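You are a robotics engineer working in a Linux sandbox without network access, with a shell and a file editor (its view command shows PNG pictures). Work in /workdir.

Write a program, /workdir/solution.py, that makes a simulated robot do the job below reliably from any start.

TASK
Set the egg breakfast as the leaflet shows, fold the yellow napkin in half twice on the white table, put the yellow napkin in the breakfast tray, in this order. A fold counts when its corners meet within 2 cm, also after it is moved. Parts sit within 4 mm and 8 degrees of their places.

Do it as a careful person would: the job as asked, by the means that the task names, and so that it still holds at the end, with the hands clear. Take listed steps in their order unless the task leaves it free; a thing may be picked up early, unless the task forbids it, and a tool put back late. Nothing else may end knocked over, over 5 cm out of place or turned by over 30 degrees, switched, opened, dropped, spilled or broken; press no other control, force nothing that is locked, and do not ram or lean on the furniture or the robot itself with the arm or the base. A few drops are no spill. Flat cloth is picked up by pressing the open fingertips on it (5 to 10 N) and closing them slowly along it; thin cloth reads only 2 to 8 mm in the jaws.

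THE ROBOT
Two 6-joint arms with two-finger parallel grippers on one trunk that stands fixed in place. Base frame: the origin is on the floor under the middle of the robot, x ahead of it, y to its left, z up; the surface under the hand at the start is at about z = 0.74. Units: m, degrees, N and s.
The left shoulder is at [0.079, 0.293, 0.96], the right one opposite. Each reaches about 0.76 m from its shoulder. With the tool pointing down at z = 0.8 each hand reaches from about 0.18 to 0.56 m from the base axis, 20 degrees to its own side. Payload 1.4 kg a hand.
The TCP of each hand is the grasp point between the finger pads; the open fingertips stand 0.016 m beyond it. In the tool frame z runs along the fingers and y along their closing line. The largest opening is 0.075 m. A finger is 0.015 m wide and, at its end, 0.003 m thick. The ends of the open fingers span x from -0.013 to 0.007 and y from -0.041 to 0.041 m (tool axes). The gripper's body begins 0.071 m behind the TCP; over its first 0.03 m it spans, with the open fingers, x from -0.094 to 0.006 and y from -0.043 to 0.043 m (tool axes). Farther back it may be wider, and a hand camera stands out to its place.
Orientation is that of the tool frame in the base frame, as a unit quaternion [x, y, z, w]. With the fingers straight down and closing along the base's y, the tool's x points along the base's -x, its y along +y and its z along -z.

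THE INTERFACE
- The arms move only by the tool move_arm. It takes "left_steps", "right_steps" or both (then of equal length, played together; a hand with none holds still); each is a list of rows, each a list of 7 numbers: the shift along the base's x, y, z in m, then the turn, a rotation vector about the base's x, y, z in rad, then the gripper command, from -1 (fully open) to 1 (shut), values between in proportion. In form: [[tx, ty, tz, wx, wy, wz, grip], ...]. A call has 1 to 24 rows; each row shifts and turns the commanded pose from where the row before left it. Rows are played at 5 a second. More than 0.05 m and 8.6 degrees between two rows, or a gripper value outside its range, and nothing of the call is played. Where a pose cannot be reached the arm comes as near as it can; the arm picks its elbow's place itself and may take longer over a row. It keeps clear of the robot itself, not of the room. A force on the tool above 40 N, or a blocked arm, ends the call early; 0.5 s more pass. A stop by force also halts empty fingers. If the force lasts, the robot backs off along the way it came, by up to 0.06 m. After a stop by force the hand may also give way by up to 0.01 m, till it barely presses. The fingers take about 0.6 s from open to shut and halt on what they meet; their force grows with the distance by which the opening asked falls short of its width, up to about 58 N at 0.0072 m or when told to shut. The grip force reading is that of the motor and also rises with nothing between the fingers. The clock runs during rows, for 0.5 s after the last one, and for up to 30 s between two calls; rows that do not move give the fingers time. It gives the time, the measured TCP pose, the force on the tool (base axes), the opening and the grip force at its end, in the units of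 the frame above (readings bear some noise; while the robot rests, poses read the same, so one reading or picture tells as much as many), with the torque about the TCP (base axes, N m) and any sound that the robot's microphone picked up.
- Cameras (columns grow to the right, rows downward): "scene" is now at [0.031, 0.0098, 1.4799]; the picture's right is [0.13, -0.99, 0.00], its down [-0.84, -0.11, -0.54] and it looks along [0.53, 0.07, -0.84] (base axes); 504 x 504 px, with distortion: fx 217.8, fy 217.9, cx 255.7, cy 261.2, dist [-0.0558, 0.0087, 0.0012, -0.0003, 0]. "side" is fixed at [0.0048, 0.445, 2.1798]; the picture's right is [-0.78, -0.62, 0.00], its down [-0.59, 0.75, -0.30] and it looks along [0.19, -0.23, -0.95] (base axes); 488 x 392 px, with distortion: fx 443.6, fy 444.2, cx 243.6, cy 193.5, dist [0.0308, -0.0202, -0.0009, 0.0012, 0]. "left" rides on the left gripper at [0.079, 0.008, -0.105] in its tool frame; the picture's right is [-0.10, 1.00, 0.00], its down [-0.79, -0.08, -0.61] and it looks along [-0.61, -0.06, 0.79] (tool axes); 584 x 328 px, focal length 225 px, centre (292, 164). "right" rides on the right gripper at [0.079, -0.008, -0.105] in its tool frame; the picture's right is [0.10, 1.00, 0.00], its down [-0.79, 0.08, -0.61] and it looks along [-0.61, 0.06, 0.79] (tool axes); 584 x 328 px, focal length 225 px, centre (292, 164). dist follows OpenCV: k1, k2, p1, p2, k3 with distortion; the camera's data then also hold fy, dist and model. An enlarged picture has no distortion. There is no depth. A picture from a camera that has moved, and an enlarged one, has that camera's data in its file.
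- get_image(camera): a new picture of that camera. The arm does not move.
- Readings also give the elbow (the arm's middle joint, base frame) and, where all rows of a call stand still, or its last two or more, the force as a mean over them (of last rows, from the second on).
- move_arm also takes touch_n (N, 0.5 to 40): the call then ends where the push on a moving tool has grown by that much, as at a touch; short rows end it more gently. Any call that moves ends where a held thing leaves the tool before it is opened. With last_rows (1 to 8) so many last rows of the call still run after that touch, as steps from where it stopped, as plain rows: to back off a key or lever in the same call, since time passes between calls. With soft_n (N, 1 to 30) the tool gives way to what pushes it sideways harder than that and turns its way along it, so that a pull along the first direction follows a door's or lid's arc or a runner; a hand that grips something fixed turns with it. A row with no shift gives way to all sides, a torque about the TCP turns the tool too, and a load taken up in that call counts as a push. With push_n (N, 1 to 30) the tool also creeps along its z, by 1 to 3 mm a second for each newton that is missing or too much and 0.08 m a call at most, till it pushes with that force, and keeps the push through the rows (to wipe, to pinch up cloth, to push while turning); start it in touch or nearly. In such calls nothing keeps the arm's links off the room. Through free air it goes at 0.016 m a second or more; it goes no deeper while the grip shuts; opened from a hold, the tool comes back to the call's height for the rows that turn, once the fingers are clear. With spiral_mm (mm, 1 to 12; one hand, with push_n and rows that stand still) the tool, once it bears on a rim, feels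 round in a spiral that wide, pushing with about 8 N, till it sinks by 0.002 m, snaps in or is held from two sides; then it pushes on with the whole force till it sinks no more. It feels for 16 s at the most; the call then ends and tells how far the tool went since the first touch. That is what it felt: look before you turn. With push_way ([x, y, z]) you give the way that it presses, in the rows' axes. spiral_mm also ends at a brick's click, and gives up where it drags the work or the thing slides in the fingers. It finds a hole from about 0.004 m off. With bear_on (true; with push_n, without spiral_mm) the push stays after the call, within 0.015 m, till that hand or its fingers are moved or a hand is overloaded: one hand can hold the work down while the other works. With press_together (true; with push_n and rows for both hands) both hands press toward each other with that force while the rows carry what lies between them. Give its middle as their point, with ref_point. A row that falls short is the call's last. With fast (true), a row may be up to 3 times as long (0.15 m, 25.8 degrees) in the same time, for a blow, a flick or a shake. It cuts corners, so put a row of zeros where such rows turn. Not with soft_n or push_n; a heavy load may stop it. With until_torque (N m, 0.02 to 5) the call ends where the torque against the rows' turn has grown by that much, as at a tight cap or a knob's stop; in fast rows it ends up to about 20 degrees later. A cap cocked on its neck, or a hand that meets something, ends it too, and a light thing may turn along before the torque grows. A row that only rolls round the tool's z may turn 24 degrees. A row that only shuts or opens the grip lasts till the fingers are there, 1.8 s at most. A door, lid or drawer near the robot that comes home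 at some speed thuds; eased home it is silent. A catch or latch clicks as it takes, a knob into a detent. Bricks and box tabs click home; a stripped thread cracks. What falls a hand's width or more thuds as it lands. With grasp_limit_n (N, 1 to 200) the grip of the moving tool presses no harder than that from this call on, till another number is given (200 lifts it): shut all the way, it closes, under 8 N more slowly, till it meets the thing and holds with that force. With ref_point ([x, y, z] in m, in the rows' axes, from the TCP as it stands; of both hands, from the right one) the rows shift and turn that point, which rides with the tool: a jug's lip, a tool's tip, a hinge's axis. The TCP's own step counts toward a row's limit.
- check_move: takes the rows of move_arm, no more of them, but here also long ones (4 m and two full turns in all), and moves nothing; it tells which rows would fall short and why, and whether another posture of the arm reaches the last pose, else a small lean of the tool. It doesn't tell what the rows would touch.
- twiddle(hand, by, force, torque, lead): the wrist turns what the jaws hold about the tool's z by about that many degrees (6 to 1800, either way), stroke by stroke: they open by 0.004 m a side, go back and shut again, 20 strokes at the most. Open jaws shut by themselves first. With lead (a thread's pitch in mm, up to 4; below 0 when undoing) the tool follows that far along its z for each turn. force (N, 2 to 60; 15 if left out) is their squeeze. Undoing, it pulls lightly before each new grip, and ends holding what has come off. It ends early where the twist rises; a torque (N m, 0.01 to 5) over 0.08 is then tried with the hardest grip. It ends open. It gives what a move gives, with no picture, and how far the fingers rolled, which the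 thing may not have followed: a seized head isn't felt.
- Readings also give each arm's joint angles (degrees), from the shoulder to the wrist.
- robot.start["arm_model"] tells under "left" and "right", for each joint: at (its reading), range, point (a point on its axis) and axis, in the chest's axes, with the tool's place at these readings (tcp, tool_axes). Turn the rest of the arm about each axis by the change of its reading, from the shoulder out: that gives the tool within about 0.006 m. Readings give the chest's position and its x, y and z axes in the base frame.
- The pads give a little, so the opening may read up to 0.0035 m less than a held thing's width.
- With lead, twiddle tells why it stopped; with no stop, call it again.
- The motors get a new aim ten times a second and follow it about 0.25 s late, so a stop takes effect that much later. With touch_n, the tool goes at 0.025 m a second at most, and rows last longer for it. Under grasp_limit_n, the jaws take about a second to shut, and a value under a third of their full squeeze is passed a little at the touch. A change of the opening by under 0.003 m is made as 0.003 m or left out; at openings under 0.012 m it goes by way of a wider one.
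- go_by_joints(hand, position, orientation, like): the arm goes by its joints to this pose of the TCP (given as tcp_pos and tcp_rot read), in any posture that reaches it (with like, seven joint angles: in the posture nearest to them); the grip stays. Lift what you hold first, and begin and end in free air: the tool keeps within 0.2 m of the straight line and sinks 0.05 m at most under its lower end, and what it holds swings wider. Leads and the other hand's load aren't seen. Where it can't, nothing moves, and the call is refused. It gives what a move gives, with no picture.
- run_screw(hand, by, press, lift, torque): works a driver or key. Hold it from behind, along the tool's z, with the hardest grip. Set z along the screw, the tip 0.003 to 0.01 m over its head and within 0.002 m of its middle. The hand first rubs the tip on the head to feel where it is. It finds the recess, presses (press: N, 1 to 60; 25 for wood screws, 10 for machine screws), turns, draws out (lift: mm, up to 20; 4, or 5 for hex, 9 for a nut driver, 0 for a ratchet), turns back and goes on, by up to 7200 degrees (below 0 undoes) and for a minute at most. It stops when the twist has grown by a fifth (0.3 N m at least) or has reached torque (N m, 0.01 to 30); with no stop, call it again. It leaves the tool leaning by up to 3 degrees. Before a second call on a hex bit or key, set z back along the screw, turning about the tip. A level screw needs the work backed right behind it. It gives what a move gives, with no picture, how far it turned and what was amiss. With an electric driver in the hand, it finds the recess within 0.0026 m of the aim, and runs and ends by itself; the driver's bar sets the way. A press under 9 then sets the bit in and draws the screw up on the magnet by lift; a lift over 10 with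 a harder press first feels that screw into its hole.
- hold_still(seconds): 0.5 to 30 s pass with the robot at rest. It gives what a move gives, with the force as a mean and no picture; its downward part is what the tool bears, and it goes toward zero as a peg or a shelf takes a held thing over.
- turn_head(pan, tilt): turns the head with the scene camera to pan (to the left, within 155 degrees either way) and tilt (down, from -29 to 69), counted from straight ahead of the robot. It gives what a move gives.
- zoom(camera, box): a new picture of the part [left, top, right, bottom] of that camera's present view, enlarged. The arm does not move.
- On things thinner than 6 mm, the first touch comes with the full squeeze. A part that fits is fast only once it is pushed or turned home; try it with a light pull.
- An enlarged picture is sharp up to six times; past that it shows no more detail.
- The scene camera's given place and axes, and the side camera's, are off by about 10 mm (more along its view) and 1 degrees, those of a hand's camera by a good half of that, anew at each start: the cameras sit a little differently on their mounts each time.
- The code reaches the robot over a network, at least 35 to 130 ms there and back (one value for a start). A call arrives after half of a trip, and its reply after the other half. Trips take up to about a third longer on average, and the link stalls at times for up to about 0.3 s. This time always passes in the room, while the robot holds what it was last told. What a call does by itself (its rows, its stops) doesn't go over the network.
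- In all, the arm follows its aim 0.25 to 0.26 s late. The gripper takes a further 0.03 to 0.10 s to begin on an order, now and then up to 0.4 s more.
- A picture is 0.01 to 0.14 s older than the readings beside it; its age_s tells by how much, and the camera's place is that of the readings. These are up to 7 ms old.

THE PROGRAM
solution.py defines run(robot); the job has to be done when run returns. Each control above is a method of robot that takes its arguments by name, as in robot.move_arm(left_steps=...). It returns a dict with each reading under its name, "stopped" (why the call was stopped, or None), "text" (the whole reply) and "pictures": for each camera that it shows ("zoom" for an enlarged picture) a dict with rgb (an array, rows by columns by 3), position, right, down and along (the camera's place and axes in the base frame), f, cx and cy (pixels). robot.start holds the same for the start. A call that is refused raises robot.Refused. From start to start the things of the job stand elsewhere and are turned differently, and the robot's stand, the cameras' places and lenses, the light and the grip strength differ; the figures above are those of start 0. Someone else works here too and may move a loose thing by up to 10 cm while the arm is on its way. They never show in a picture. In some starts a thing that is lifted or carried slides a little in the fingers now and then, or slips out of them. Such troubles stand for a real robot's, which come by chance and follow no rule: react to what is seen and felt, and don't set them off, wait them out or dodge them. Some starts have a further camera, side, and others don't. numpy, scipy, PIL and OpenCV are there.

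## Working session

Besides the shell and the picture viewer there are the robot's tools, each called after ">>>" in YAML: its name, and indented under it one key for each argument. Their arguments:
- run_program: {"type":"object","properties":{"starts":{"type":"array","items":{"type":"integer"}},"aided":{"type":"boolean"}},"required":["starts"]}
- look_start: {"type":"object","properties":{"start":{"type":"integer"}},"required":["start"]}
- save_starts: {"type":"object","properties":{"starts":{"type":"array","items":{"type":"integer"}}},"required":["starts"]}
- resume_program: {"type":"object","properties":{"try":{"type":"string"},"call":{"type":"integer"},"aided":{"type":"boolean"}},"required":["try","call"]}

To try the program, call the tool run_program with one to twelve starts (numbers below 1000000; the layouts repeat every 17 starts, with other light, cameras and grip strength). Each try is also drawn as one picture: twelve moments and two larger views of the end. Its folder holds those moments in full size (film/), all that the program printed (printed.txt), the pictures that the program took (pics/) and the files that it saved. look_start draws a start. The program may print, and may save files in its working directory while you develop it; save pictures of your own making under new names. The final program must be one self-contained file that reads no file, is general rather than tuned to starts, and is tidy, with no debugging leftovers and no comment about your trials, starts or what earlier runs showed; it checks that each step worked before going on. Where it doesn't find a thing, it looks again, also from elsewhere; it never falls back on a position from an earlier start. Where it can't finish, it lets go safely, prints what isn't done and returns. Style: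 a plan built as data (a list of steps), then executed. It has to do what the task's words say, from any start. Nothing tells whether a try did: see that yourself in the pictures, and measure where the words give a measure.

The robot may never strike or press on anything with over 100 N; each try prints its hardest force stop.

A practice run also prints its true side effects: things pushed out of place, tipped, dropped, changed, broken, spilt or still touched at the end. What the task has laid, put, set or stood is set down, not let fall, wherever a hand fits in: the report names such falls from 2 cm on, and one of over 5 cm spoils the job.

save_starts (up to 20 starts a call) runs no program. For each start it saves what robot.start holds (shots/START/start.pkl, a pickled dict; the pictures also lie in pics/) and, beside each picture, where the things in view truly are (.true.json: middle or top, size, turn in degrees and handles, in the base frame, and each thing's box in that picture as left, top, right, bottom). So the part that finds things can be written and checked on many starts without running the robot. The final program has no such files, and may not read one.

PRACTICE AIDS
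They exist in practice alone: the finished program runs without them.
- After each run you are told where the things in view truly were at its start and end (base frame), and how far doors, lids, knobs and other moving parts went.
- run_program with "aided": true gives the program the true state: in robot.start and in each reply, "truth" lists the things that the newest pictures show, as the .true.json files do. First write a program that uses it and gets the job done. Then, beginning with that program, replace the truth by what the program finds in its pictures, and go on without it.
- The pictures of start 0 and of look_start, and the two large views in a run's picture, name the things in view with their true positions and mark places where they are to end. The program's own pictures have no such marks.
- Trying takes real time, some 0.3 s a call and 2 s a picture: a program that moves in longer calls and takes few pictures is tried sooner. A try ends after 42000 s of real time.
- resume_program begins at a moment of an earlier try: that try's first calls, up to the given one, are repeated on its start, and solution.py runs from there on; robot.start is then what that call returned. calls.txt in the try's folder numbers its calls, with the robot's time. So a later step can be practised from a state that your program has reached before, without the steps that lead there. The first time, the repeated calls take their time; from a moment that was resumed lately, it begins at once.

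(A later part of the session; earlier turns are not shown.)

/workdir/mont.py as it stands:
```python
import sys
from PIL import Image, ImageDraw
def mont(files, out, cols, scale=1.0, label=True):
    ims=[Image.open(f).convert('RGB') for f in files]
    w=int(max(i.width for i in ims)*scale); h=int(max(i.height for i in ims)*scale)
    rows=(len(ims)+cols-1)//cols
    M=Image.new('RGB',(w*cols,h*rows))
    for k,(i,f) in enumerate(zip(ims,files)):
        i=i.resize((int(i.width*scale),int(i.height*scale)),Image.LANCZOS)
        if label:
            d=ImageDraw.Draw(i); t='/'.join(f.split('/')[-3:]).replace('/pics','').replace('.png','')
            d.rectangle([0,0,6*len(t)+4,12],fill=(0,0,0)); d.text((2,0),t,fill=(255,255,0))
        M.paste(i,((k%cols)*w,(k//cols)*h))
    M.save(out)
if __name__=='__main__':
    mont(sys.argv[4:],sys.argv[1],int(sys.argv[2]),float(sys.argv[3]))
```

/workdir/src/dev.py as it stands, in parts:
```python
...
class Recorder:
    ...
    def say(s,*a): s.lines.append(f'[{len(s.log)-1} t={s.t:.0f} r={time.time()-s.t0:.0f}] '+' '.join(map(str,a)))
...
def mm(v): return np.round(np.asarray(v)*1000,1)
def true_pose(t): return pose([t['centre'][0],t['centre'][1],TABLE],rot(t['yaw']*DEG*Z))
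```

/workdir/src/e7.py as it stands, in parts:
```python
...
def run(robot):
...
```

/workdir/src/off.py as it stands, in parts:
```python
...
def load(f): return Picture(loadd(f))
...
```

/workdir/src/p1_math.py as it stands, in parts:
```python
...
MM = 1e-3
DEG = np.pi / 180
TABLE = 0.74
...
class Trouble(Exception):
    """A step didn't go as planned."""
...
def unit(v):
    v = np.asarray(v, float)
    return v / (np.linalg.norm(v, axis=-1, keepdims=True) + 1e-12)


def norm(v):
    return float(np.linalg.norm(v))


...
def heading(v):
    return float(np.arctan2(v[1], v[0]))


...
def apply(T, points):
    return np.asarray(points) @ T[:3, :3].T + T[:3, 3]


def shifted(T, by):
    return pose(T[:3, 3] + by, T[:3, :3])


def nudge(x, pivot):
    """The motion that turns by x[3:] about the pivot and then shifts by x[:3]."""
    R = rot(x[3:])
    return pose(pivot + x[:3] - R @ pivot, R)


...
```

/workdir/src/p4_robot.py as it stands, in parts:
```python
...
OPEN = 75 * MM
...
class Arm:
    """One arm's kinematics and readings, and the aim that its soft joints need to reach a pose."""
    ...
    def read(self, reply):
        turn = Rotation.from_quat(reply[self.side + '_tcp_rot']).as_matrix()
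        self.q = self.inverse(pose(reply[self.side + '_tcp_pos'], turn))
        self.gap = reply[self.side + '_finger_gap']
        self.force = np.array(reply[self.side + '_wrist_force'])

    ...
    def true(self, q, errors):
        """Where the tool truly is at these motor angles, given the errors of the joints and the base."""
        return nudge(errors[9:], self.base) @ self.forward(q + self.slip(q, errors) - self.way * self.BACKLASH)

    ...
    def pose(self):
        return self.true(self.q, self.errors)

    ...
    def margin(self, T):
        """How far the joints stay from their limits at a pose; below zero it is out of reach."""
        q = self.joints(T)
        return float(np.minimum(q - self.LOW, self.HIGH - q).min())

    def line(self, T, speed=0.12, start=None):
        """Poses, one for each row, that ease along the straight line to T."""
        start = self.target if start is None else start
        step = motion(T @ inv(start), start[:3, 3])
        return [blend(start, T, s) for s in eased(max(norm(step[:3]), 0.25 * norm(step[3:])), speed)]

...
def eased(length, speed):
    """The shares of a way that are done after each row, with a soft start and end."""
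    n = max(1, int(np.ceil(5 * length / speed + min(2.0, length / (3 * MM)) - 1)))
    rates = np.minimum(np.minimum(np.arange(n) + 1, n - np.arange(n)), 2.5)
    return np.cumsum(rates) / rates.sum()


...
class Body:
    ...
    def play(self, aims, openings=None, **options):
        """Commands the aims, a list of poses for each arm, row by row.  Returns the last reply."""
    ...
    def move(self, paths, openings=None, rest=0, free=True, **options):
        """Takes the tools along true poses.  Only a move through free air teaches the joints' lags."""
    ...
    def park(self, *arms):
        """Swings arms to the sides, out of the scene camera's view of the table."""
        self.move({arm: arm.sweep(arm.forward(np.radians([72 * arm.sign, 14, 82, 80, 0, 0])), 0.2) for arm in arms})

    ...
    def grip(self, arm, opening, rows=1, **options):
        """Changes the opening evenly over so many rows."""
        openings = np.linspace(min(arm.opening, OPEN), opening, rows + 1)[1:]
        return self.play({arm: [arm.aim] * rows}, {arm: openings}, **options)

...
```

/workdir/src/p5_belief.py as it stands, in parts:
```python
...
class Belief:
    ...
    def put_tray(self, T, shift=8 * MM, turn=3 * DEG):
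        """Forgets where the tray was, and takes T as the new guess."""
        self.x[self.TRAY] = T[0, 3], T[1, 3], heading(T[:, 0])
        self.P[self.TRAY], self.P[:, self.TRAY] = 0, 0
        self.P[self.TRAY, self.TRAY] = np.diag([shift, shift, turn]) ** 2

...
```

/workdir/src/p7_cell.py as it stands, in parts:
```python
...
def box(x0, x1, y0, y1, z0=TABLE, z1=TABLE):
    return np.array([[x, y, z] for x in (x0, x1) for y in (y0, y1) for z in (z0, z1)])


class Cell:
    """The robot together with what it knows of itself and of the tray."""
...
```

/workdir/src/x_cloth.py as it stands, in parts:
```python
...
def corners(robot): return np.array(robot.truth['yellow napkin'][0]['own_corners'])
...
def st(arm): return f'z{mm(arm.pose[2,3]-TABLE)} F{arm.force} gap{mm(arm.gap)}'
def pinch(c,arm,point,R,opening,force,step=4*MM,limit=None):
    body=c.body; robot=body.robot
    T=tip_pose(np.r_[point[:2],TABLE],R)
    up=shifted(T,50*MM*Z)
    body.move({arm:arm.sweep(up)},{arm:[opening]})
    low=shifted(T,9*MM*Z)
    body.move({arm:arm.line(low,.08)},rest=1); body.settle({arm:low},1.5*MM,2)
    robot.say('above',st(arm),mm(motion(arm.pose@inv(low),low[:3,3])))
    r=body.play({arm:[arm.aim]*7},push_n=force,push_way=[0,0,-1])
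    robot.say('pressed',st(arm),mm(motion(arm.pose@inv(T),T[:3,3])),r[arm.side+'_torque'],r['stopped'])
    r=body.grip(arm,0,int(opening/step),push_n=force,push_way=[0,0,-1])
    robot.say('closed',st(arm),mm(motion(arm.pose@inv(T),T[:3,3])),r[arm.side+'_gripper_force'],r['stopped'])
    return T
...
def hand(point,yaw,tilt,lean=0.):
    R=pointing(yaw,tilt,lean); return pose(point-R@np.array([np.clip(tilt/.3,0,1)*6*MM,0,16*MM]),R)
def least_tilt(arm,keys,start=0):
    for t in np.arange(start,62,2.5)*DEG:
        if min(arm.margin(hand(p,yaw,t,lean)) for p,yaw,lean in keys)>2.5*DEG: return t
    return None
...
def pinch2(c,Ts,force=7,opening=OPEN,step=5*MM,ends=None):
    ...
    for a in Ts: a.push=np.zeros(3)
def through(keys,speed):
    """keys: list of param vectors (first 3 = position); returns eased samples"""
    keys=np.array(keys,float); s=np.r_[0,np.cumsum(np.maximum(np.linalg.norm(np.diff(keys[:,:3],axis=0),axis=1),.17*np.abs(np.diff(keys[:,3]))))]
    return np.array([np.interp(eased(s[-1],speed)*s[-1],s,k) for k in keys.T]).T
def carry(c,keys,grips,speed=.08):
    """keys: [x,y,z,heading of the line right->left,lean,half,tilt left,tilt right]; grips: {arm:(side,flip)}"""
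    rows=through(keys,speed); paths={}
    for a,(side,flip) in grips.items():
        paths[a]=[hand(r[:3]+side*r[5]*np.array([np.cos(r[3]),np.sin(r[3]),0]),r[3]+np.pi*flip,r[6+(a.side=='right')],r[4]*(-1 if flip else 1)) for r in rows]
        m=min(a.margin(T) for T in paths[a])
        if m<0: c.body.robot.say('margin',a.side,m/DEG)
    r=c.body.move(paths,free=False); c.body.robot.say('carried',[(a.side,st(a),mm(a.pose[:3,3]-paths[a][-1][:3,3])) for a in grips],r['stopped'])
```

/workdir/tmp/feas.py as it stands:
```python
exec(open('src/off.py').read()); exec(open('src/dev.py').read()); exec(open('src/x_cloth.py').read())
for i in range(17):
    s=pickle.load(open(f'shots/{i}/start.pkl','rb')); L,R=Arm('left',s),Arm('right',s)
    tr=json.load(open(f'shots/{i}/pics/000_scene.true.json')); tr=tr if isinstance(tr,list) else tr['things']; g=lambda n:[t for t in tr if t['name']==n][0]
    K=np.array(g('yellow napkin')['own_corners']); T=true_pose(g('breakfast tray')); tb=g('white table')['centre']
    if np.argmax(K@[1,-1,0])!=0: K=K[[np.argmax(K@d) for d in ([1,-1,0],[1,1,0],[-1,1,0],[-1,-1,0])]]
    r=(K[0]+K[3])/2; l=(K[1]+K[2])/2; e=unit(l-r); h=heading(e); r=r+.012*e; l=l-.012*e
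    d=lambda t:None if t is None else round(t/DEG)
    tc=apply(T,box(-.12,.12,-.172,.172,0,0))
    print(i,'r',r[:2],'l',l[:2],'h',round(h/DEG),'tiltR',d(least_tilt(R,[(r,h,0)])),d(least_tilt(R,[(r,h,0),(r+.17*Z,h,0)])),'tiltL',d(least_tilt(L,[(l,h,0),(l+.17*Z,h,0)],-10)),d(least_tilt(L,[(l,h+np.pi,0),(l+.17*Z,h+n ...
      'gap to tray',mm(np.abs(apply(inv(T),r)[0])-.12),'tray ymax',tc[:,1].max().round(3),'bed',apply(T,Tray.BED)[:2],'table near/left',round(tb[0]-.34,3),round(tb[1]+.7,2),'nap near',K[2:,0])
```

View /workdir/start0/pics/000_scene.png

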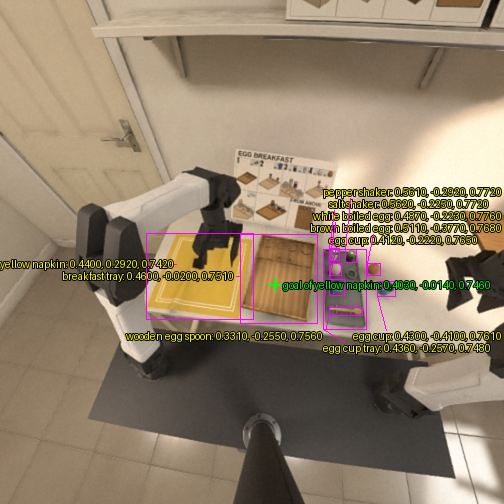

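```bash
cd /workdir && sed -i "s/g('white table')\['centre'\]/g('white table')['top']/" tmp/feas.py && python3 tmp/feas.py
```

```text
0 r [0.44 0.13] l [0.44 0.46] h 90 tiltR 25 35 tiltL -10 -10 gap to tray 25.0 tray ymax 0.117 bed [ 0.4  -0.01] table near/left 0.256 0.51 nap near [0.26 0.26]
1 r [0.44 0.16] l [0.44 0.48] h 90 tiltR 30 42 tiltL -5 -10 gap to tray 62.7 tray ymax 0.107 bed [ 0.39 -0.02] table near/left 0.256 0.51 nap near [0.26 0.26]
2 r [ 0.51 -0.04] l [0.52 0.29] h 90 tiltR 7 28 tiltL -10 -10 gap to tray 0.3 tray ymax -0.018 bed [ 0.47 -0.16] table near/left 0.306 0.36 nap near [0.34 0.33]
3 r [0.49 0.12] l [0.48 0.44] h 92 tiltR 35 48 tiltL -2 -10 gap to tray 78.4 tray ymax 0.06 bed [ 0.45 -0.09] table near/left 0.306 0.46 nap near [0.3  0.31]
4 r [0.43 0.1 ] l [0.39 0.42] h 96 tiltR 15 30 tiltL -10 -10 gap to tray 40.0 tray ymax 0.063 bed [ 0.34 -0.06] table near/left 0.206 0.46 nap near [0.21 0.25]
5 r [0.43 0.04] l [0.45 0.37] h 87 tiltR 2 18 tiltL -10 -10 gap to tray 34.0 tray ymax 0.005 bed [ 0.42 -0.12] table near/left 0.256 0.41 nap near [0.27 0.25]
6 r [0.45 0.01] l [0.43 0.34] h 94 tiltR 0 18 tiltL -10 -10 gap to tray 52.7 tray ymax -0.039 bed [ 0.41 -0.16] table near/left 0.256 0.36 nap near [0.25 0.27]
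7 r [0.45 0.06] l [0.47 0.39] h 87 tiltR 12 25 tiltL -10 -10 gap to tray 59.6 tray ymax 0.016 bed [ 0.4  -0.12] table near/left 0.256 0.41 nap near [0.29 0.27]
8 r [0.49 0.16] l [0.47 0.49] h 93 tiltR 45 55 tiltL 2 -10 gap to tray 69.0 tray ymax 0.101 bed [ 0.43 -0.03] table near/left 0.256 0.51 nap near [0.29 0.31]
9 r [0.52 0.05] l [0.54 0.38] h 86 tiltR 28 40 tiltL 22 -10 gap to tray 56.5 tray ymax 0.003 bed [ 0.47 -0.12] table near/left 0.306 0.41 nap near [0.36 0.34]
10 r [ 0.52 -0.04] l [0.52 0.29] h 90 tiltR 10 32 tiltL -10 -5 gap to tray 56.1 tray ymax -0.088 bed [ 0.47 -0.21] table near/left 0.306 0.31 nap near [0.34 0.34]
11 r [0.4 0.1] l [0.38 0.42] h 93 tiltR 10 22 tiltL -10 -10 gap to tray 33.0 tray ymax 0.066 bed [ 0.35 -0.06] table near/left 0.206 0.46 nap near [0.2  0.22]
12 r [0.45 0.04] l [0.43 0.37] h 94 tiltR 7 25 tiltL -10 -10 gap to tray 35.4 tray ymax 0.019 bed [ 0.4  -0.11] table near/left 0.256 0.41 nap near [0.25 0.27]
13 r [0.42 0.04] l [0.42 0.36] h 90 tiltR 0 15 tiltL -10 -10 gap to tray 23.1 tray ymax 0.018 bed [ 0.47 -0.11] table near/left 0.206 0.41 nap near [0.24 0.24]
14 r [0.47 0.09] l [0.47 0.41] h 90 tiltR 22 35 tiltL -10 -10 gap to tray 36.6 tray ymax 0.055 bed [ 0.53 -0.07] table near/left 0.256 0.46 nap near [0.29 0.29]
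15 r [0.4  0.06] l [0.41 0.39] h 88 tiltR 0 15 tiltL -10 -10 gap to tray 75.1 tray ymax -0.008 bed [ 0.35 -0.13] table near/left 0.206 0.41 nap near [0.23 0.22]
16 r [ 0.45 -0.05] l [0.5  0.27] h 81 tiltR 0 7 tiltL -10 -10 gap to tray 71.1 tray ymax -0.116 bed [ 0.44 -0.24] table near/left 0.256 0.31 nap near [0.32 0.27]
```

```bash
cd /workdir && python3 - <<'E'
import json,numpy as np
np.set_printoptions(precision=3,suppress=True,linewidth=200)
for i in range(17):
    tr=json.load(open(f'shots/{i}/pics/000_scene.true.json')); tr=tr if isinstance(tr,list) else tr['things']
    n=[t for t in tr if t['name']=='yellow napkin'][0]; b=[t for t in tr if t['name']=='breakfast tray'][0]
    print(i,np.array(n['own_corners'])[:,:2].ravel(),n['top_z'],b['centre'][:2],b['yaw'])
E
python3 mont.py tmp/m.png 3 0.9 runs/008_start{0,1,2,3,4,5}/pics/004_zoom.png
```

```text
0 [0.619 0.116 0.619 0.469 0.259 0.466 0.259 0.116] 0.758 [0.46, -0.02] -96.0
1 [0.623 0.143 0.624 0.496 0.264 0.493 0.263 0.144] 0.759 [0.444, -0.028] -95.0
2 [ 0.693 -0.049  0.696  0.305  0.336  0.304  0.333 -0.045] 0.758 [0.522, -0.155] -84.0
3 [0.669 0.109 0.657 0.463 0.298 0.447 0.309 0.098] 0.758 [0.502, -0.083] -82.0
4 [0.607 0.104 0.567 0.456 0.21  0.412 0.249 0.064] 0.758 [0.393, -0.063] -92.0
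5 [0.612 0.016 0.632 0.369 0.273 0.386 0.252 0.038] 0.758 [0.479, -0.115] -90.0
6 [ 0.633  0.011  0.608  0.363  0.25   0.334  0.274 -0.014] 0.759 [0.467, -0.162] -89.0
7 [0.63  0.038 0.651 0.391 0.292 0.408 0.271 0.06 ] 0.759 [0.455, -0.119] -85.0
8 [0.667 0.157 0.651 0.511 0.292 0.491 0.307 0.142] 0.759 [0.491, -0.028] -93.0
9 [0.695 0.029 0.72  0.382 0.361 0.403 0.336 0.055] 0.759 [0.526, -0.123] -92.0
10 [ 0.702 -0.053  0.703  0.3    0.343  0.298  0.342 -0.052] 0.758 [0.525, -0.217] -93.0
11 [0.582 0.094 0.562 0.447 0.203 0.422 0.223 0.074] 0.759 [0.406, -0.057] -89.0
12 [0.632 0.044 0.607 0.397 0.249 0.368 0.273 0.019] 0.759 [0.461, -0.113] -94.0
13 [0.6   0.023 0.601 0.376 0.24  0.373 0.24  0.024] 0.759 [0.41, -0.108] 92.0
14 [0.65  0.073 0.651 0.426 0.29  0.423 0.29  0.074] 0.759 [0.477, -0.071] 92.0
15 [0.581 0.04  0.593 0.393 0.234 0.402 0.221 0.053] 0.759 [0.404, -0.137] -93.0
16 [ 0.623 -0.089  0.678  0.26   0.321  0.312  0.267 -0.033] 0.758 [0.495, -0.242] -92.0
```

View /workdir/tmp/m.png

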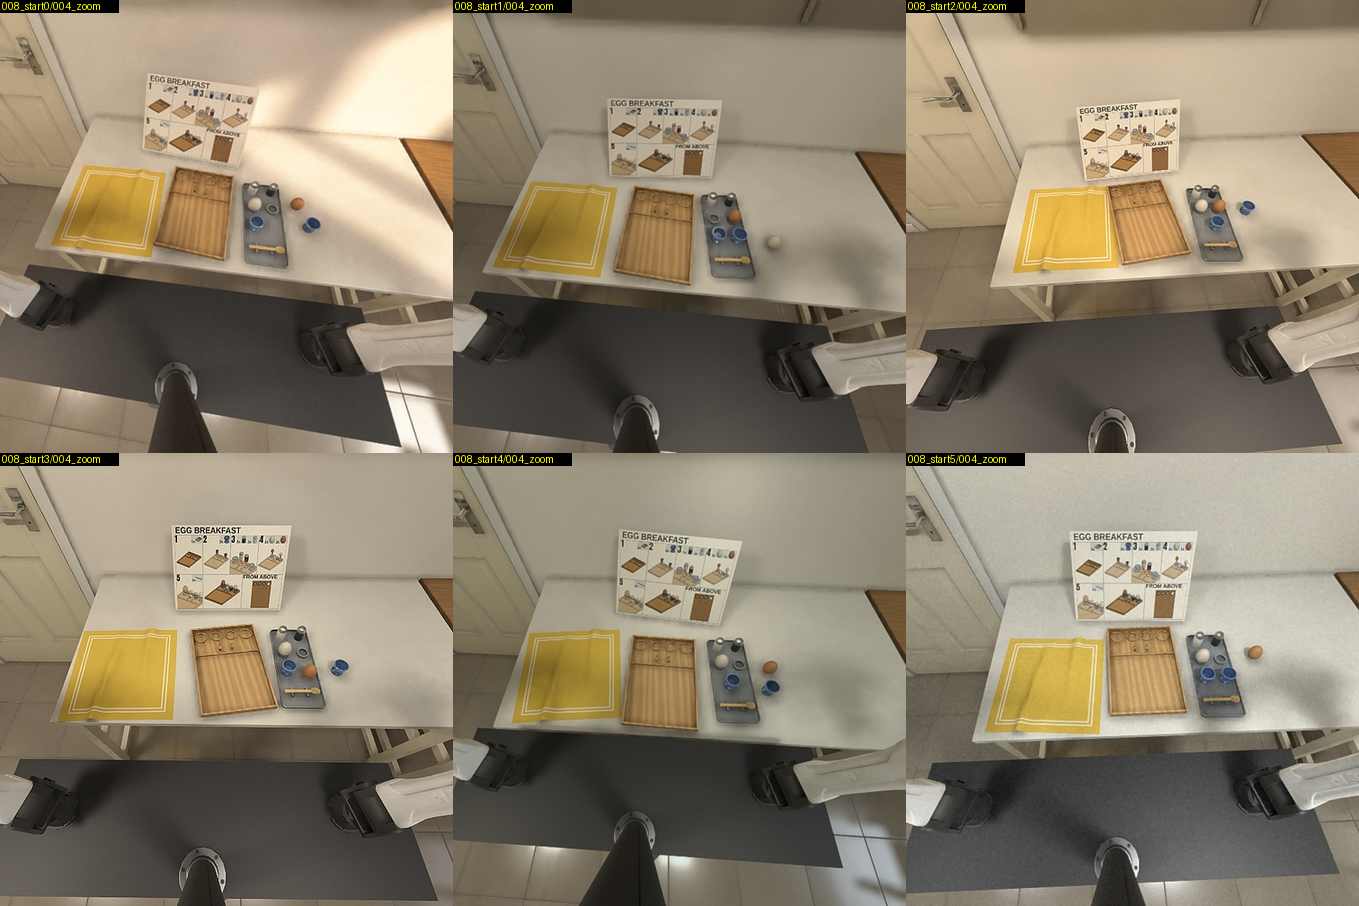

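```bash
cd /workdir && cat src/e7.py && cat runs/009_start1/log.txt | cut -c1-200 | head -30; ls runs/009_start1 runs/009_start1/film; cat tmp/v.py
```

```text
@recorded
def run(robot):
    k=[460,444,522,502,393,479].index(round(robot.truth['breakfast tray'][0]['centre'][0]*1000))
    opening,force=[(20,7),(30,7),(45,7),(30,10),(20,10),(60,9)][k]; opening*=MM
    robot.say('variant',opening,force)
    c=setup(robot,['left']); body=c.body; arm=body.left
    K=corners(robot); ex=unit(K[1]-K[2]); ey=unit(K[2]-K[3]); yaw=heading(ex)
    spots=[(K[2]+12*MM*ex-(opening/2+10*MM)*ey,yaw,0),(K[3]+.2*ex+(opening/2+.09)*ey,yaw,5),(K[1]-.012*ex-.15*ey,yaw,35)]
    for point,yaw,tilt in spots:
        R=pointing(yaw,tilt*DEG)
        while arm.margin(tip_pose(point,R))<3*DEG or arm.margin(shifted(tip_pose(point,R),.07*Z))<2*DEG: tilt+=5; R=pointing(yaw,tilt*DEG); assert tilt<70
        robot.say('spot',mm(point),tilt)
        T=pinch(c,arm,point,R,opening,force)
        near=arm.pose[:3,3]+box(-.03,.03,-.03,.03,-.02,.01)
        c.belief.look(arm,near)
        arm.aim=shifted(arm.aim,0*Z); before=arm.aim
        body.play({arm:[shifted(before,z*Z) for z in (.01,.02,.035,.05,.065,.07)]}); arm.way=np.sign(arm.q-arm.joints(T)); arm.lose_track()
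        robot.say('lifted',st(arm)); c.belief.look(arm); shot(c,'lifted')
        body.move({arm:arm.line(shifted(T,8*MM*Z),.08)},free=False)
        body.grip(arm,opening)
        body.move({arm:arm.line(shifted(T,.08*Z))}); shot(c,'released')
    body.park(arm); shot(c,'end')
[0 t=0 r=0] variant 0.03 7
[6 t=13 r=51] left (0, 10, 0, 0.42) lag [-2.9  4.8 -7.1] 0.96 (0.91, 95, array([  7.5, -13.1,   0.6,  -9.7, -32.1, -10.2]), 3.1)
[8 t=16 r=64] left (35, 10, -15, 0.38) lag [ 2.2  0.4 -2.1] 0.96 (0.96, 72, array([ 1.1,  0.7,  0.5, -3.1, -2.4,  1.1]), 0.5)
[10 t=20 r=80] left (-30, 25, 10, 0.34) lag [ 0.5 -1.4  1.3] 0.92 (0.94, 88, array([-0.1, -1.1,  3.2,  0.4, -5.7,  3. ]), 3.2)
[10 t=20 r=80] spot [275.9 468.1 740. ] 0
[14 t=28 r=131] above z29.8 F[-3.  -1.8 -0.9] gap30.4 [  7.8   4.7   4.8   8.6 -18.8   3.3]
[15 t=30 r=154] pressed z19.9 F[-2.  -1.4  7.2] gap30.4 [ 13.3   8.    3.9  21.  -38.8   1.2] [-0.1, 0.07, 0.01] None
[16 t=33 r=207] closed z19.1 F[ 0.4  0.4 10. ] gap0.0 [ 13.3   7.8   3.1  25.  -34.7   3.1] 41.1 None
[18 t=35 r=235] lifted z70.2 F[ 0.3  0.9 -2.7] gap0.0
[20 t=35 r=239] lifted [[610, 148, 740], [617, 508, 740], [264, 488, 740], [250, 161, 740]] 0.751 1.0
[24 t=39 r=268] released [[610, 148, 740], [617, 508, 740], [264, 488, 740], [250, 161, 740]] 0.751 1.0
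[24 t=39 r=268] spot [463.3 250.7 740. ] 5
[28 t=45 r=318] above z27.3 F[-1.2 -0.4 -1.7] gap30.0 [ 1.1 -0.6  1.8  1.5  0.3  0.1]
[29 t=47 r=341] pressed z21.7 F[-4.3  0.6  4.3] gap30.0 [ 10.6  -2.    5.1  -2.2 -35.7   1.7] [-0.03, 0.03, 0.01] None
[30 t=54 r=501] closed z20.4 F[-2.1 -0.7 10.3] gap1.8 [ 11.6  -1.8   3.8 -10.3 -39.8   1.5] 24.6 None
[32 t=56 r=550] lifted z58.4 F[ 1.  -0.6 -2.9] gap1.6
[34 t=56 r=557] lifted [[604, 210, 740], [622, 469, 740], [268, 472, 740], [267, 145, 740]] 0.789 0.86
[38 t=61 r=619] released [[611, 198, 740], [621, 473, 740], [267, 473, 740], [260, 146, 740]] 0.768 0.89
[38 t=61 r=619] spot [611.6 345.9 740. ] 35
[41 t=66 r=641] above z26.2 F[3.3 1.  1.1] gap29.6 [ 0.4 -1.   0.1 -0.  -2.  -0.6]
[42 t=68 r=653] pressed z21.0 F[-4.8 -0.3  8.2] gap29.6 [ 0.8 -1.3  3.9  0.6 -2.  -2.5] [-0.12, 0.2, -0.04] None
[43 t=71 r=678] closed z20.3 F[-9.6 -0.6  9.5] gap0.0 [  5.7  -2.1   3.1   2.7 -23.5  -8.4] 41.7 None
[45 t=73 r=697] lifted z49.3 F[-1.2  0.7 -2.6] gap0.0
[47 t=73 r=700] lifted [[611, 198, 740], [621, 473, 740], [267, 473, 740], [260, 146, 740]] 0.768 0.89
[51 t=76 r=727] released [[611, 198, 740], [621, 473, 740], [267, 473, 740], [260, 146, 740]] 0.768 0.89
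[53 t=81 r=741] end [[611, 198, 740], [621, 473, 740], [267, 473, 740], [260, 146, 740]] 0.768 0.89
runs/009_start1:
calls.txt
film
film.png
log.pkl
log.txt
pics
printed.txt
solution.py

runs/009_start1/film:
00_0s.png
01_7s.png
02_13s.png
03_26s.png
04_33s.png
05_39s.png
06_44s.png
07_54s.png
08_60s.png
09_71s.png
10_76s.png
11_81s.png
exec(open('src/off.py').read())
ims=[]
for s,k in ((2,0),(5,0),(3,0),(0,0),(0,4),(4,4)):
    F=sorted(glob.glob(f'runs/009_start{s}/pics/*.png'))[8:]
    im=cv2.imread(F[k])[...,::-1]; g=cv2.createCLAHE(3,(3,3)).apply(cv2.GaussianBlur(im[...,0].copy(),(0,0),1.2))
    ims.append(cv2.resize(np.dstack([g,g,im[...,2]]),None,fx=1.5,fy=1.5))
grid(ims,2)
```

```bash
cd /workdir && python3 - <<'E'
import glob,subprocess
F=sorted(glob.glob('runs/009_start5/pics/*.png'))
print([f.split('/')[-1] for f in F])
subprocess.run(['python3','mont.py','tmp/m.png','4','0.7']+F[8:])
E
```

```text
['000_left.png', '000_right.png', '000_scene.png', '000_side.png', '004_zoom.png', '008_left.png', '010_left.png', '013_left.png', '022_zoom.png', '024_left.png', '025_zoom.png', '030_zoom.png', '039_zoom.png', '041_left.png', '042_zoom.png', '047_zoom.png', '056_zoom.png', '058_left.png', '059_zoom.png', '064_zoom.png', '066_zoom.png']
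```

View /workdir/tmp/m.png

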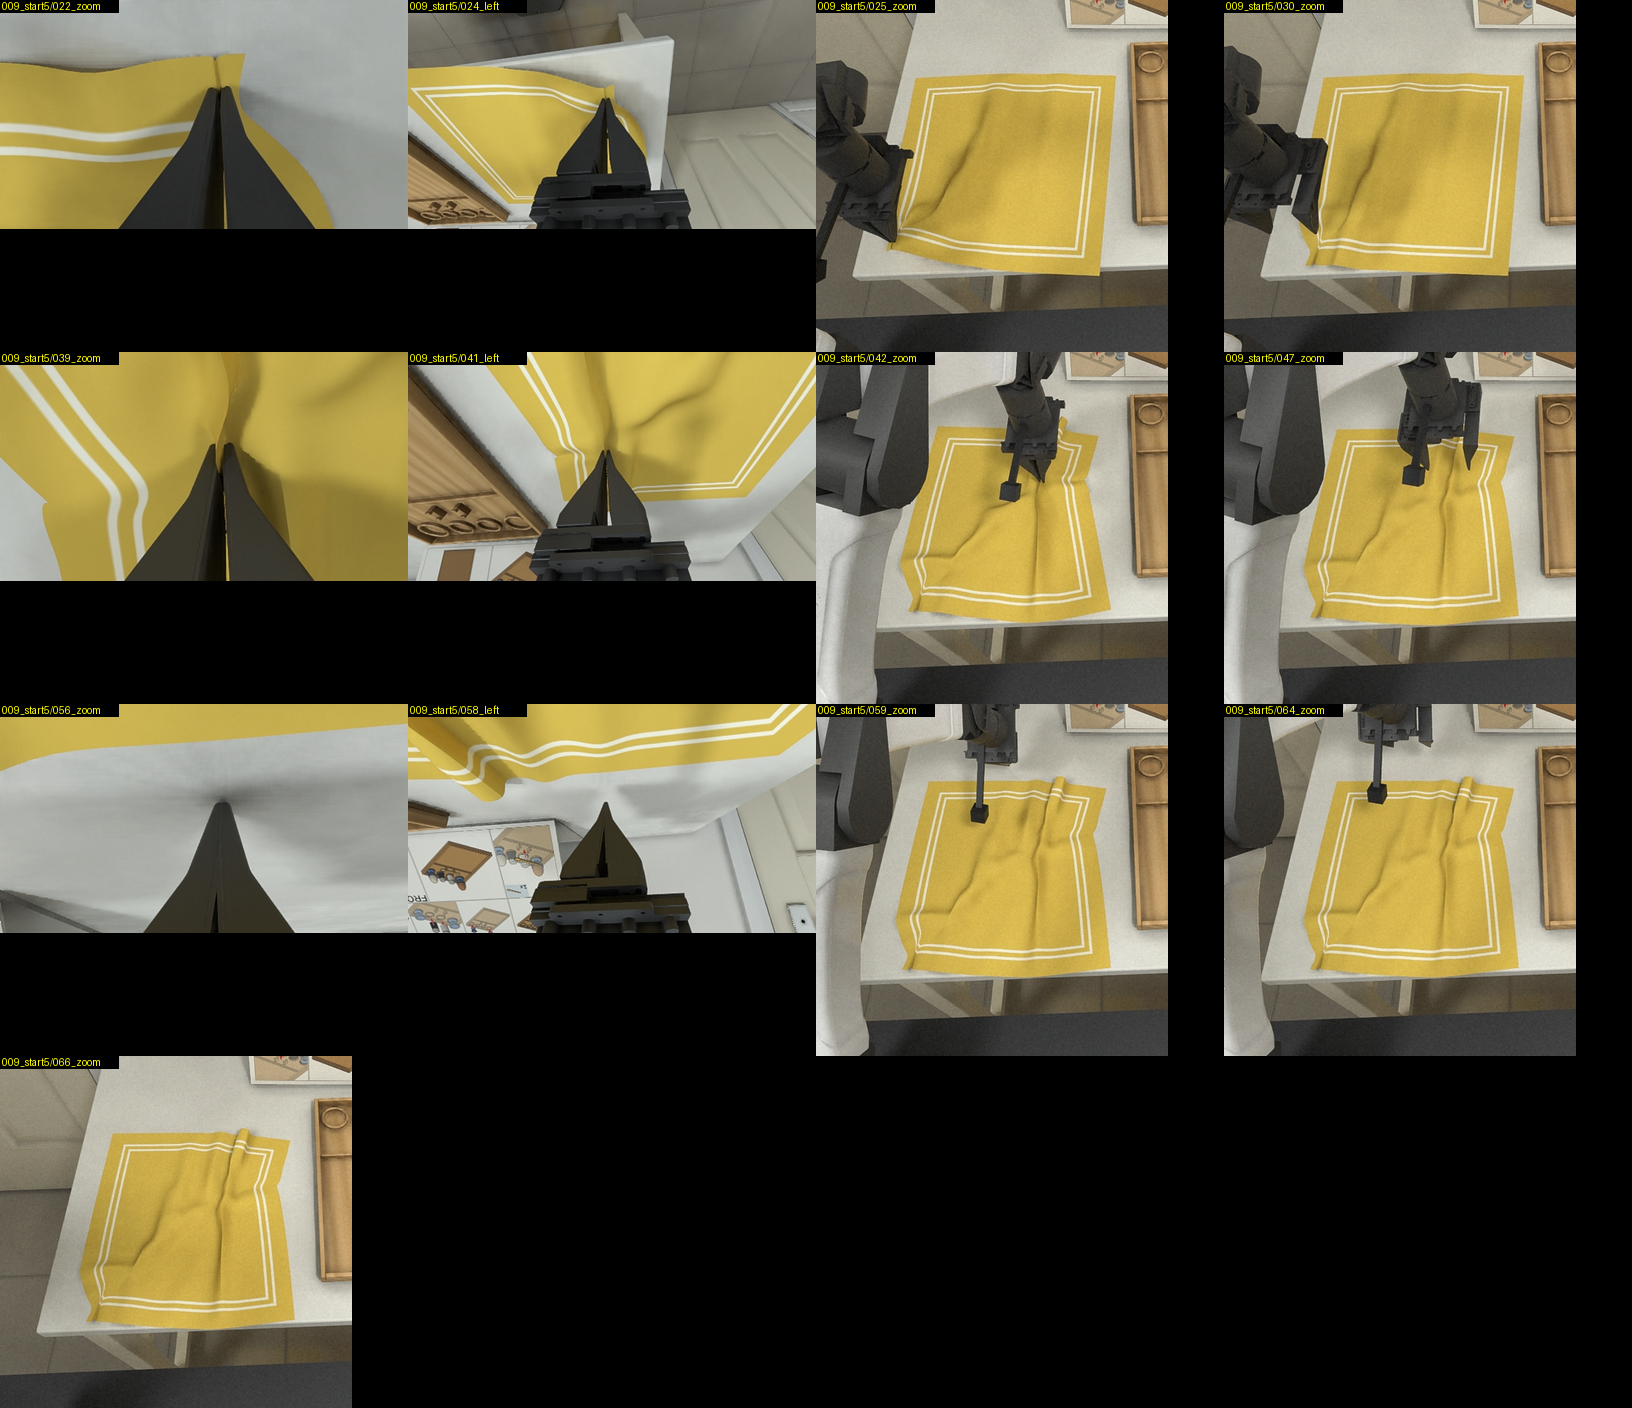

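```bash
cd /workdir && python3 - <<'E'
s=open('src/x_cloth.py').read()
s=s[:s.index('def through')]+'''def through(keys,speed):
    """keys: {arm: rows [x,y,z,yaw,tilt,lean]} -> {arm: poses}"""
    keys={a:np.array(k,float) for a,k in keys.items()}
    d=np.max([np.maximum(np.linalg.norm(np.diff(k[:,:3],axis=0),axis=1),.12*np.linalg.norm(np.diff(k[:,3:],axis=0),axis=1)) for k in keys.values()],axis=0)
    s=np.r_[0,np.cumsum(d+1e-6)]; e=eased(s[-1],speed)*s[-1]
    return {a:[hand(r[:3],*r[3:]) for r in np.array([np.interp(e,s,c) for c in k.T]).T] for a,k in keys.items()}
def key(arm,p,yaw,lean=0.,tilt=0.):
    t=least_tilt(arm,[(p,yaw,lean)],tilt/DEG)
    if t is None: raise Trouble(f'no tilt {arm.side} {p} {yaw/DEG} {lean/DEG}')
    return np.r_[p,yaw,t,lean]
def go(c,keys,speed=.08,label='go',openings=None,rest=0):
    paths=through(keys,speed)
    for a,P in paths.items():
        m=min(a.margin(T) for T in P)
        if m<0: c.body.robot.say('margin',a.side,m/DEG)
    r=c.body.move(paths,openings,free=False,rest=rest)
    c.body.robot.say(label,[(a.side[0],st(a),mm(a.pose[:3,3]-paths[a][-1][:3,3]).tolist(),round(keys[a][-1][4]/DEG)) for a in paths],r['stopped'])
    return {a:k[-1] for a,k in keys.items()}
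def level(h): return np.array([np.cos(h),np.sin(h),0])
def pair(c,M,z,h,half,lean=0.,like=None):
    out={}
    for a,s in ((c.body.left,1),(c.body.right,-1)):
        out[a]=key(a,np.r_[M[:2],TABLE+z]+s*half*level(h),h,lean,0 if like is None else like[a][4])
    return out
def chain(*ks): return {a:[k[a] for k in ks] for a in ks[0]}
def poses(k): return {a:hand(r[:3],*r[3:]) for a,r in k.items()}
def let_go(c,k,way):
    for a in k: a.opening=min(a.opening,2*MM)
    c.body.play({a:[a.aim]*2 for a in k},{a:[16*MM] for a in k})
    k1={a:r+np.r_[.035*way+.012*Z,0,0,0] for a,r in k.items()}
    k2={a:key(a,r[:3]+.045*way+.08*Z,r[3],r[5],r[4]) for a,r in k.items()}
    return go(c,chain(k,k1,k2),.06,'let go')
'''
open('src/x_cloth.py','w').write(s)
E
cat > src/e8.py <<'E'
def pairs(K): return 'd01 %d d23 %d d03 %d d12 %d'%tuple(1000*norm(K[i,:2]-K[j,:2]) for i,j in ((0,1),(2,3),(0,3),(1,2)))
def single(c,p,yaw,end,way,hang,shots):
    L=c.body.left
    k0={L:key(L,np.r_[p[:2],TABLE],yaw)}
    pinch2(c,poses(k0),7); shots('closed')
    s=np.sign(way@level(yaw+np.pi/2))
    k1={L:key(L,np.r_[p[:2],TABLE+hang+.02],yaw)}
    k2={L:key(L,np.r_[end[:2],TABLE+hang+.02]-(hang+.04)*way,yaw)}
    k=go(c,chain(k0,k1,k2),label='lifted',rest=2); shots('lifted')
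    k3={L:key(L,np.r_[end[:2],TABLE+.015]-.02*way,yaw,-s*30*DEG)}; k4={L:key(L,np.r_[end[:2],TABLE+.015],yaw,-s*30*DEG)}
    k=go(c,chain(k,k3,k4),label='laid'); shots('laid')
    let_go(c,k,way)
def double(c,r,l,end,h2,way,shots,hang=.145,lean=30*DEG,widen=4*MM,release=True):
    e=unit((l-r)*[1,1,0]); h=heading(e); M=(l+r)/2; half=norm((l-r)[:2])/2-.012
    k0=pair(c,M,0,h,half)
    pinch2(c,poses(k0),7); shots('closed')
    s=np.sign(way@level(h2+np.pi/2)); half+=widen
    k1=pair(c,M,.04,h,half,0,k0); k15=pair(c,M-[.03,0,0],hang+.02,h,half,0,k0)
    S=end-(hang+.04)*way
    rot_=[pair(c,M-[.03,0,0]+(S-M+[.03,0,0])*f,hang+.02,h+(h2-h)*f,half,-s*lean*f*(abs(h2-h)>.5),k0) for f in (.33,.66,1)]
    k=go(c,chain(k0,k1,k15,*rot_),label='lifted',rest=2); shots('lifted')
    k=go(c,chain(k,pair(c,end-.02*way,.015,h2,half,-s*lean,k0),pair(c,end,.015,h2,half,-s*lean,k0)),label='laid'); shots('laid')
    if release: let_go(c,k,way)
    return k
@recorded
def run(robot):
    v={479:'A',467:'B',410:'C',460:'B',461:'E',404:'F'}[round(robot.truth['breakfast tray'][0]['centre'][0]*1000)]
    robot.say('variant',v)
    c=setup(robot,['left'] if v=='C' else ['left','right']); body=c.body; L,R=body.arms
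    K=corners(robot); near=robot.truth['white table'][0]['top'][0]-.34; ty=apply(c.belief.tray,box(-.12,.12,-.172,.172,0,0))[:,1].max()
    view=box(near-.02,near+.44,ty-.05,ty+.42,TABLE,TABLE+.05)
    def shots(label): shot(c,label,view); robot.say('   ',pairs(corners(robot)))
    r,l=(K[0]+K[3])/2,(K[1]+K[2])/2; M=(r+l)/2
    if v=='C': single(c,M,np.pi/2,np.array([near+.07,M[1],TABLE]),-X,.2,shots)
    elif v=='B': double(c,r,l,np.array([near+.21,ty+.075,TABLE]),0,-Y,shots)
    else: k=double(c,r,l,np.array([near+.07,M[1],TABLE]),np.pi/2,-X,shots,release=v!='F')
    if v=='F':
        let_go(c,{R:k[R]},-X); body.park(R)
        a,b=k[L][:3],k[R][:3]
        ks=[{L:key(L,(a+b)/2+(a-b)/2*np.cos(t)+.6*norm(a-b)/2*np.sin(t)*Z,np.pi/2,k[L][5])} for t in np.linspace(0,np.pi,9)]
        k=go(c,chain(*ks),label='over'); shots('over'); let_go(c,k,-X); body.park(L); shots('end'); return
    body.park(L,R); shots('fold 1')
    K=corners(robot); r,l=(K[0]+K[3])/2,(K[1]+K[2])/2; M=(r+l)/2; e=unit((l-r)*[1,1,0]); n=np.cross(Z,e)
    if v=='B':
        n=-Y*1.0; n=unit(np.cross(e,Z)); double(c,M+.172*n,M,np.array([near+.07,M[1]-.086,TABLE]),np.pi/2,-X,shots,widen=0)
    elif v in 'AC': single(c,M+.085*n,heading(-n),np.array([M[0]-.085,ty+.08,TABLE]),-Y,.16,shots)
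    elif v=='E':
        yaw=heading(e); a=l+.085*n-.012*e; b=r+.085*n+.012*e
        k0={L:key(L,np.r_[a[:2],TABLE],yaw)}; pinch2(c,poses(k0),7); shots('closed')
        ks=[{L:key(L,(a+b)/2+(a-b)/2*np.cos(t)+(.6*norm(a-b)/2*np.sin(t)+.01*t/3)*Z,yaw)} for t in np.linspace(0,np.pi,9)]
        k=go(c,chain(*ks),label='over'); shots('over'); body.grip(L,OPEN,8); body.move({L:L.line(shifted(L.target,.07*Z))})
    body.park(L,R); shots('end')
E
cat > tmp/fake.py <<'E'
# dry run with a fake robot: ideal kinematics, no pictures
import sys
exec(open('src/off.py').read()); exec(open('src/dev.py').read()); exec(open('src/x_cloth.py').read()); exec(open(sys.argv[1]).read())
import os
class Fake:
    class Refused(Exception): pass
    def __init__(s,i):
        s.start=pickle.load(open(f'shots/{i}/start.pkl','rb')); tr=json.load(open(f'shots/{i}/pics/000_scene.true.json')); s.start['truth']=tr if isinstance(tr,list) else tr['things']
        s.T={a:pose(s.start[a+'_tcp_pos'],Rotation.from_quat(s.start[a+'_tcp_rot']).as_matrix()) for a in ('left','right')}; s.t=0
    def move_arm(s,left_steps=(),right_steps=(),**k):
        r=dict(stopped=None)
        for a,rows in (('left',left_steps),('right',right_steps)):
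            for w in rows: s.T[a]=nudge(np.array(w[:6]),s.T[a][:3,3])@s.T[a]
            r.update({a+'_tcp_pos':s.T[a][:3,3],a+'_tcp_rot':Rotation.from_matrix(s.T[a][:3,:3]).as_quat(),a+'_finger_gap':.002,a+'_wrist_force':[0,0,0],a+'_gripper_force':0})
        s.t+=.2*max(len(left_steps),len(right_steps))+.5; r['t']=s.t
        return r
def setup(robot,sides):
    c=Cell(robot); c.body.park(*c.body.arms); c.belief.put_tray(true_pose(robot.truth['breakfast tray'][0])); return c
def shot(*a): pass
Arm.learn=lambda s,b:None
Arm.FRICTION=Arm.FRICTION*1e-3
for i in map(int,sys.argv[2:]):
    f=Fake(i); os.chdir('tmp'); run(f); os.chdir('..'); print(i,open('tmp/log.txt').read()[-int(os.environ.get('N',300)):])
E
python3 tmp/fake.py src/e8.py 5 6 13 0 12 15
```

```text
Traceback (most recent call last):
  File "<string>", line 23, in run
  File "<string>", line 36, in run
  File "<string>", line 16, in double
  File "<string>", line 57, in pinch2
  File "<string>", line 597, in move
Trouble: the right arm cannot reach there

5 [0 t=0 r=0] variant A

Traceback (most recent call last):
  File "<string>", line 23, in run
  File "<string>", line 35, in run
  File "<string>", line 16, in double
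  File "<string>", line 57, in pinch2
  File "<string>", line 597, in move
Trouble: the right arm cannot reach there

6 [0 t=0 r=0] variant B

Traceback (most recent call last):
  File "<string>", line 23, in run
  File "<string>", line 34, in run
  File "<string>", line 8, in single
  File "<string>", line 75, in key
Trouble: no tilt left [0.52 0.2  0.96] 90.0 0.0

13 [0 t=0 r=0] variant C
[4 t=13 r=0] pressed left z1.1 F[0 0 0] gap2.0 [-14.5   8.1 -14.8  39.   47.   -0.8] 0
[5 t=17 r=0] closed left z1.1 F[0 0 0] gap2.0 [-14.5   8.1 -14.8  39.   47.   -0.8] 0
[5 t=17 r=0]     d01 353 d23 349 d03 360 d12 361

Traceback (most recent call last):
  File "<string>", line 23, in run
  File "<string>", line 35, in run
  File "<string>", line 16, in double
  File "<string>", line 57, in pinch2
  File "<string>", line 597, in move
Trouble: the right arm cannot reach there

0 [0 t=0 r=0] variant B

Traceback (most recent call last):
  File "<string>", line 23, in run
  File "<string>", line 36, in run
  File "<string>", line 16, in double
  File "<string>", line 57, in pinch2
  File "<string>", line 597, in move
Trouble: the right arm cannot reach there

12 [0 t=0 r=0] variant E

Traceback (most recent call last):
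  File "<string>", line 23, in run
  File "<string>", line 36, in run
  File "<string>", line 16, in double
  File "<string>", line 57, in pinch2
  File "<string>", line 597, in move
Trouble: the right arm cannot reach there

15 [0 t=0 r=0] variant F
```

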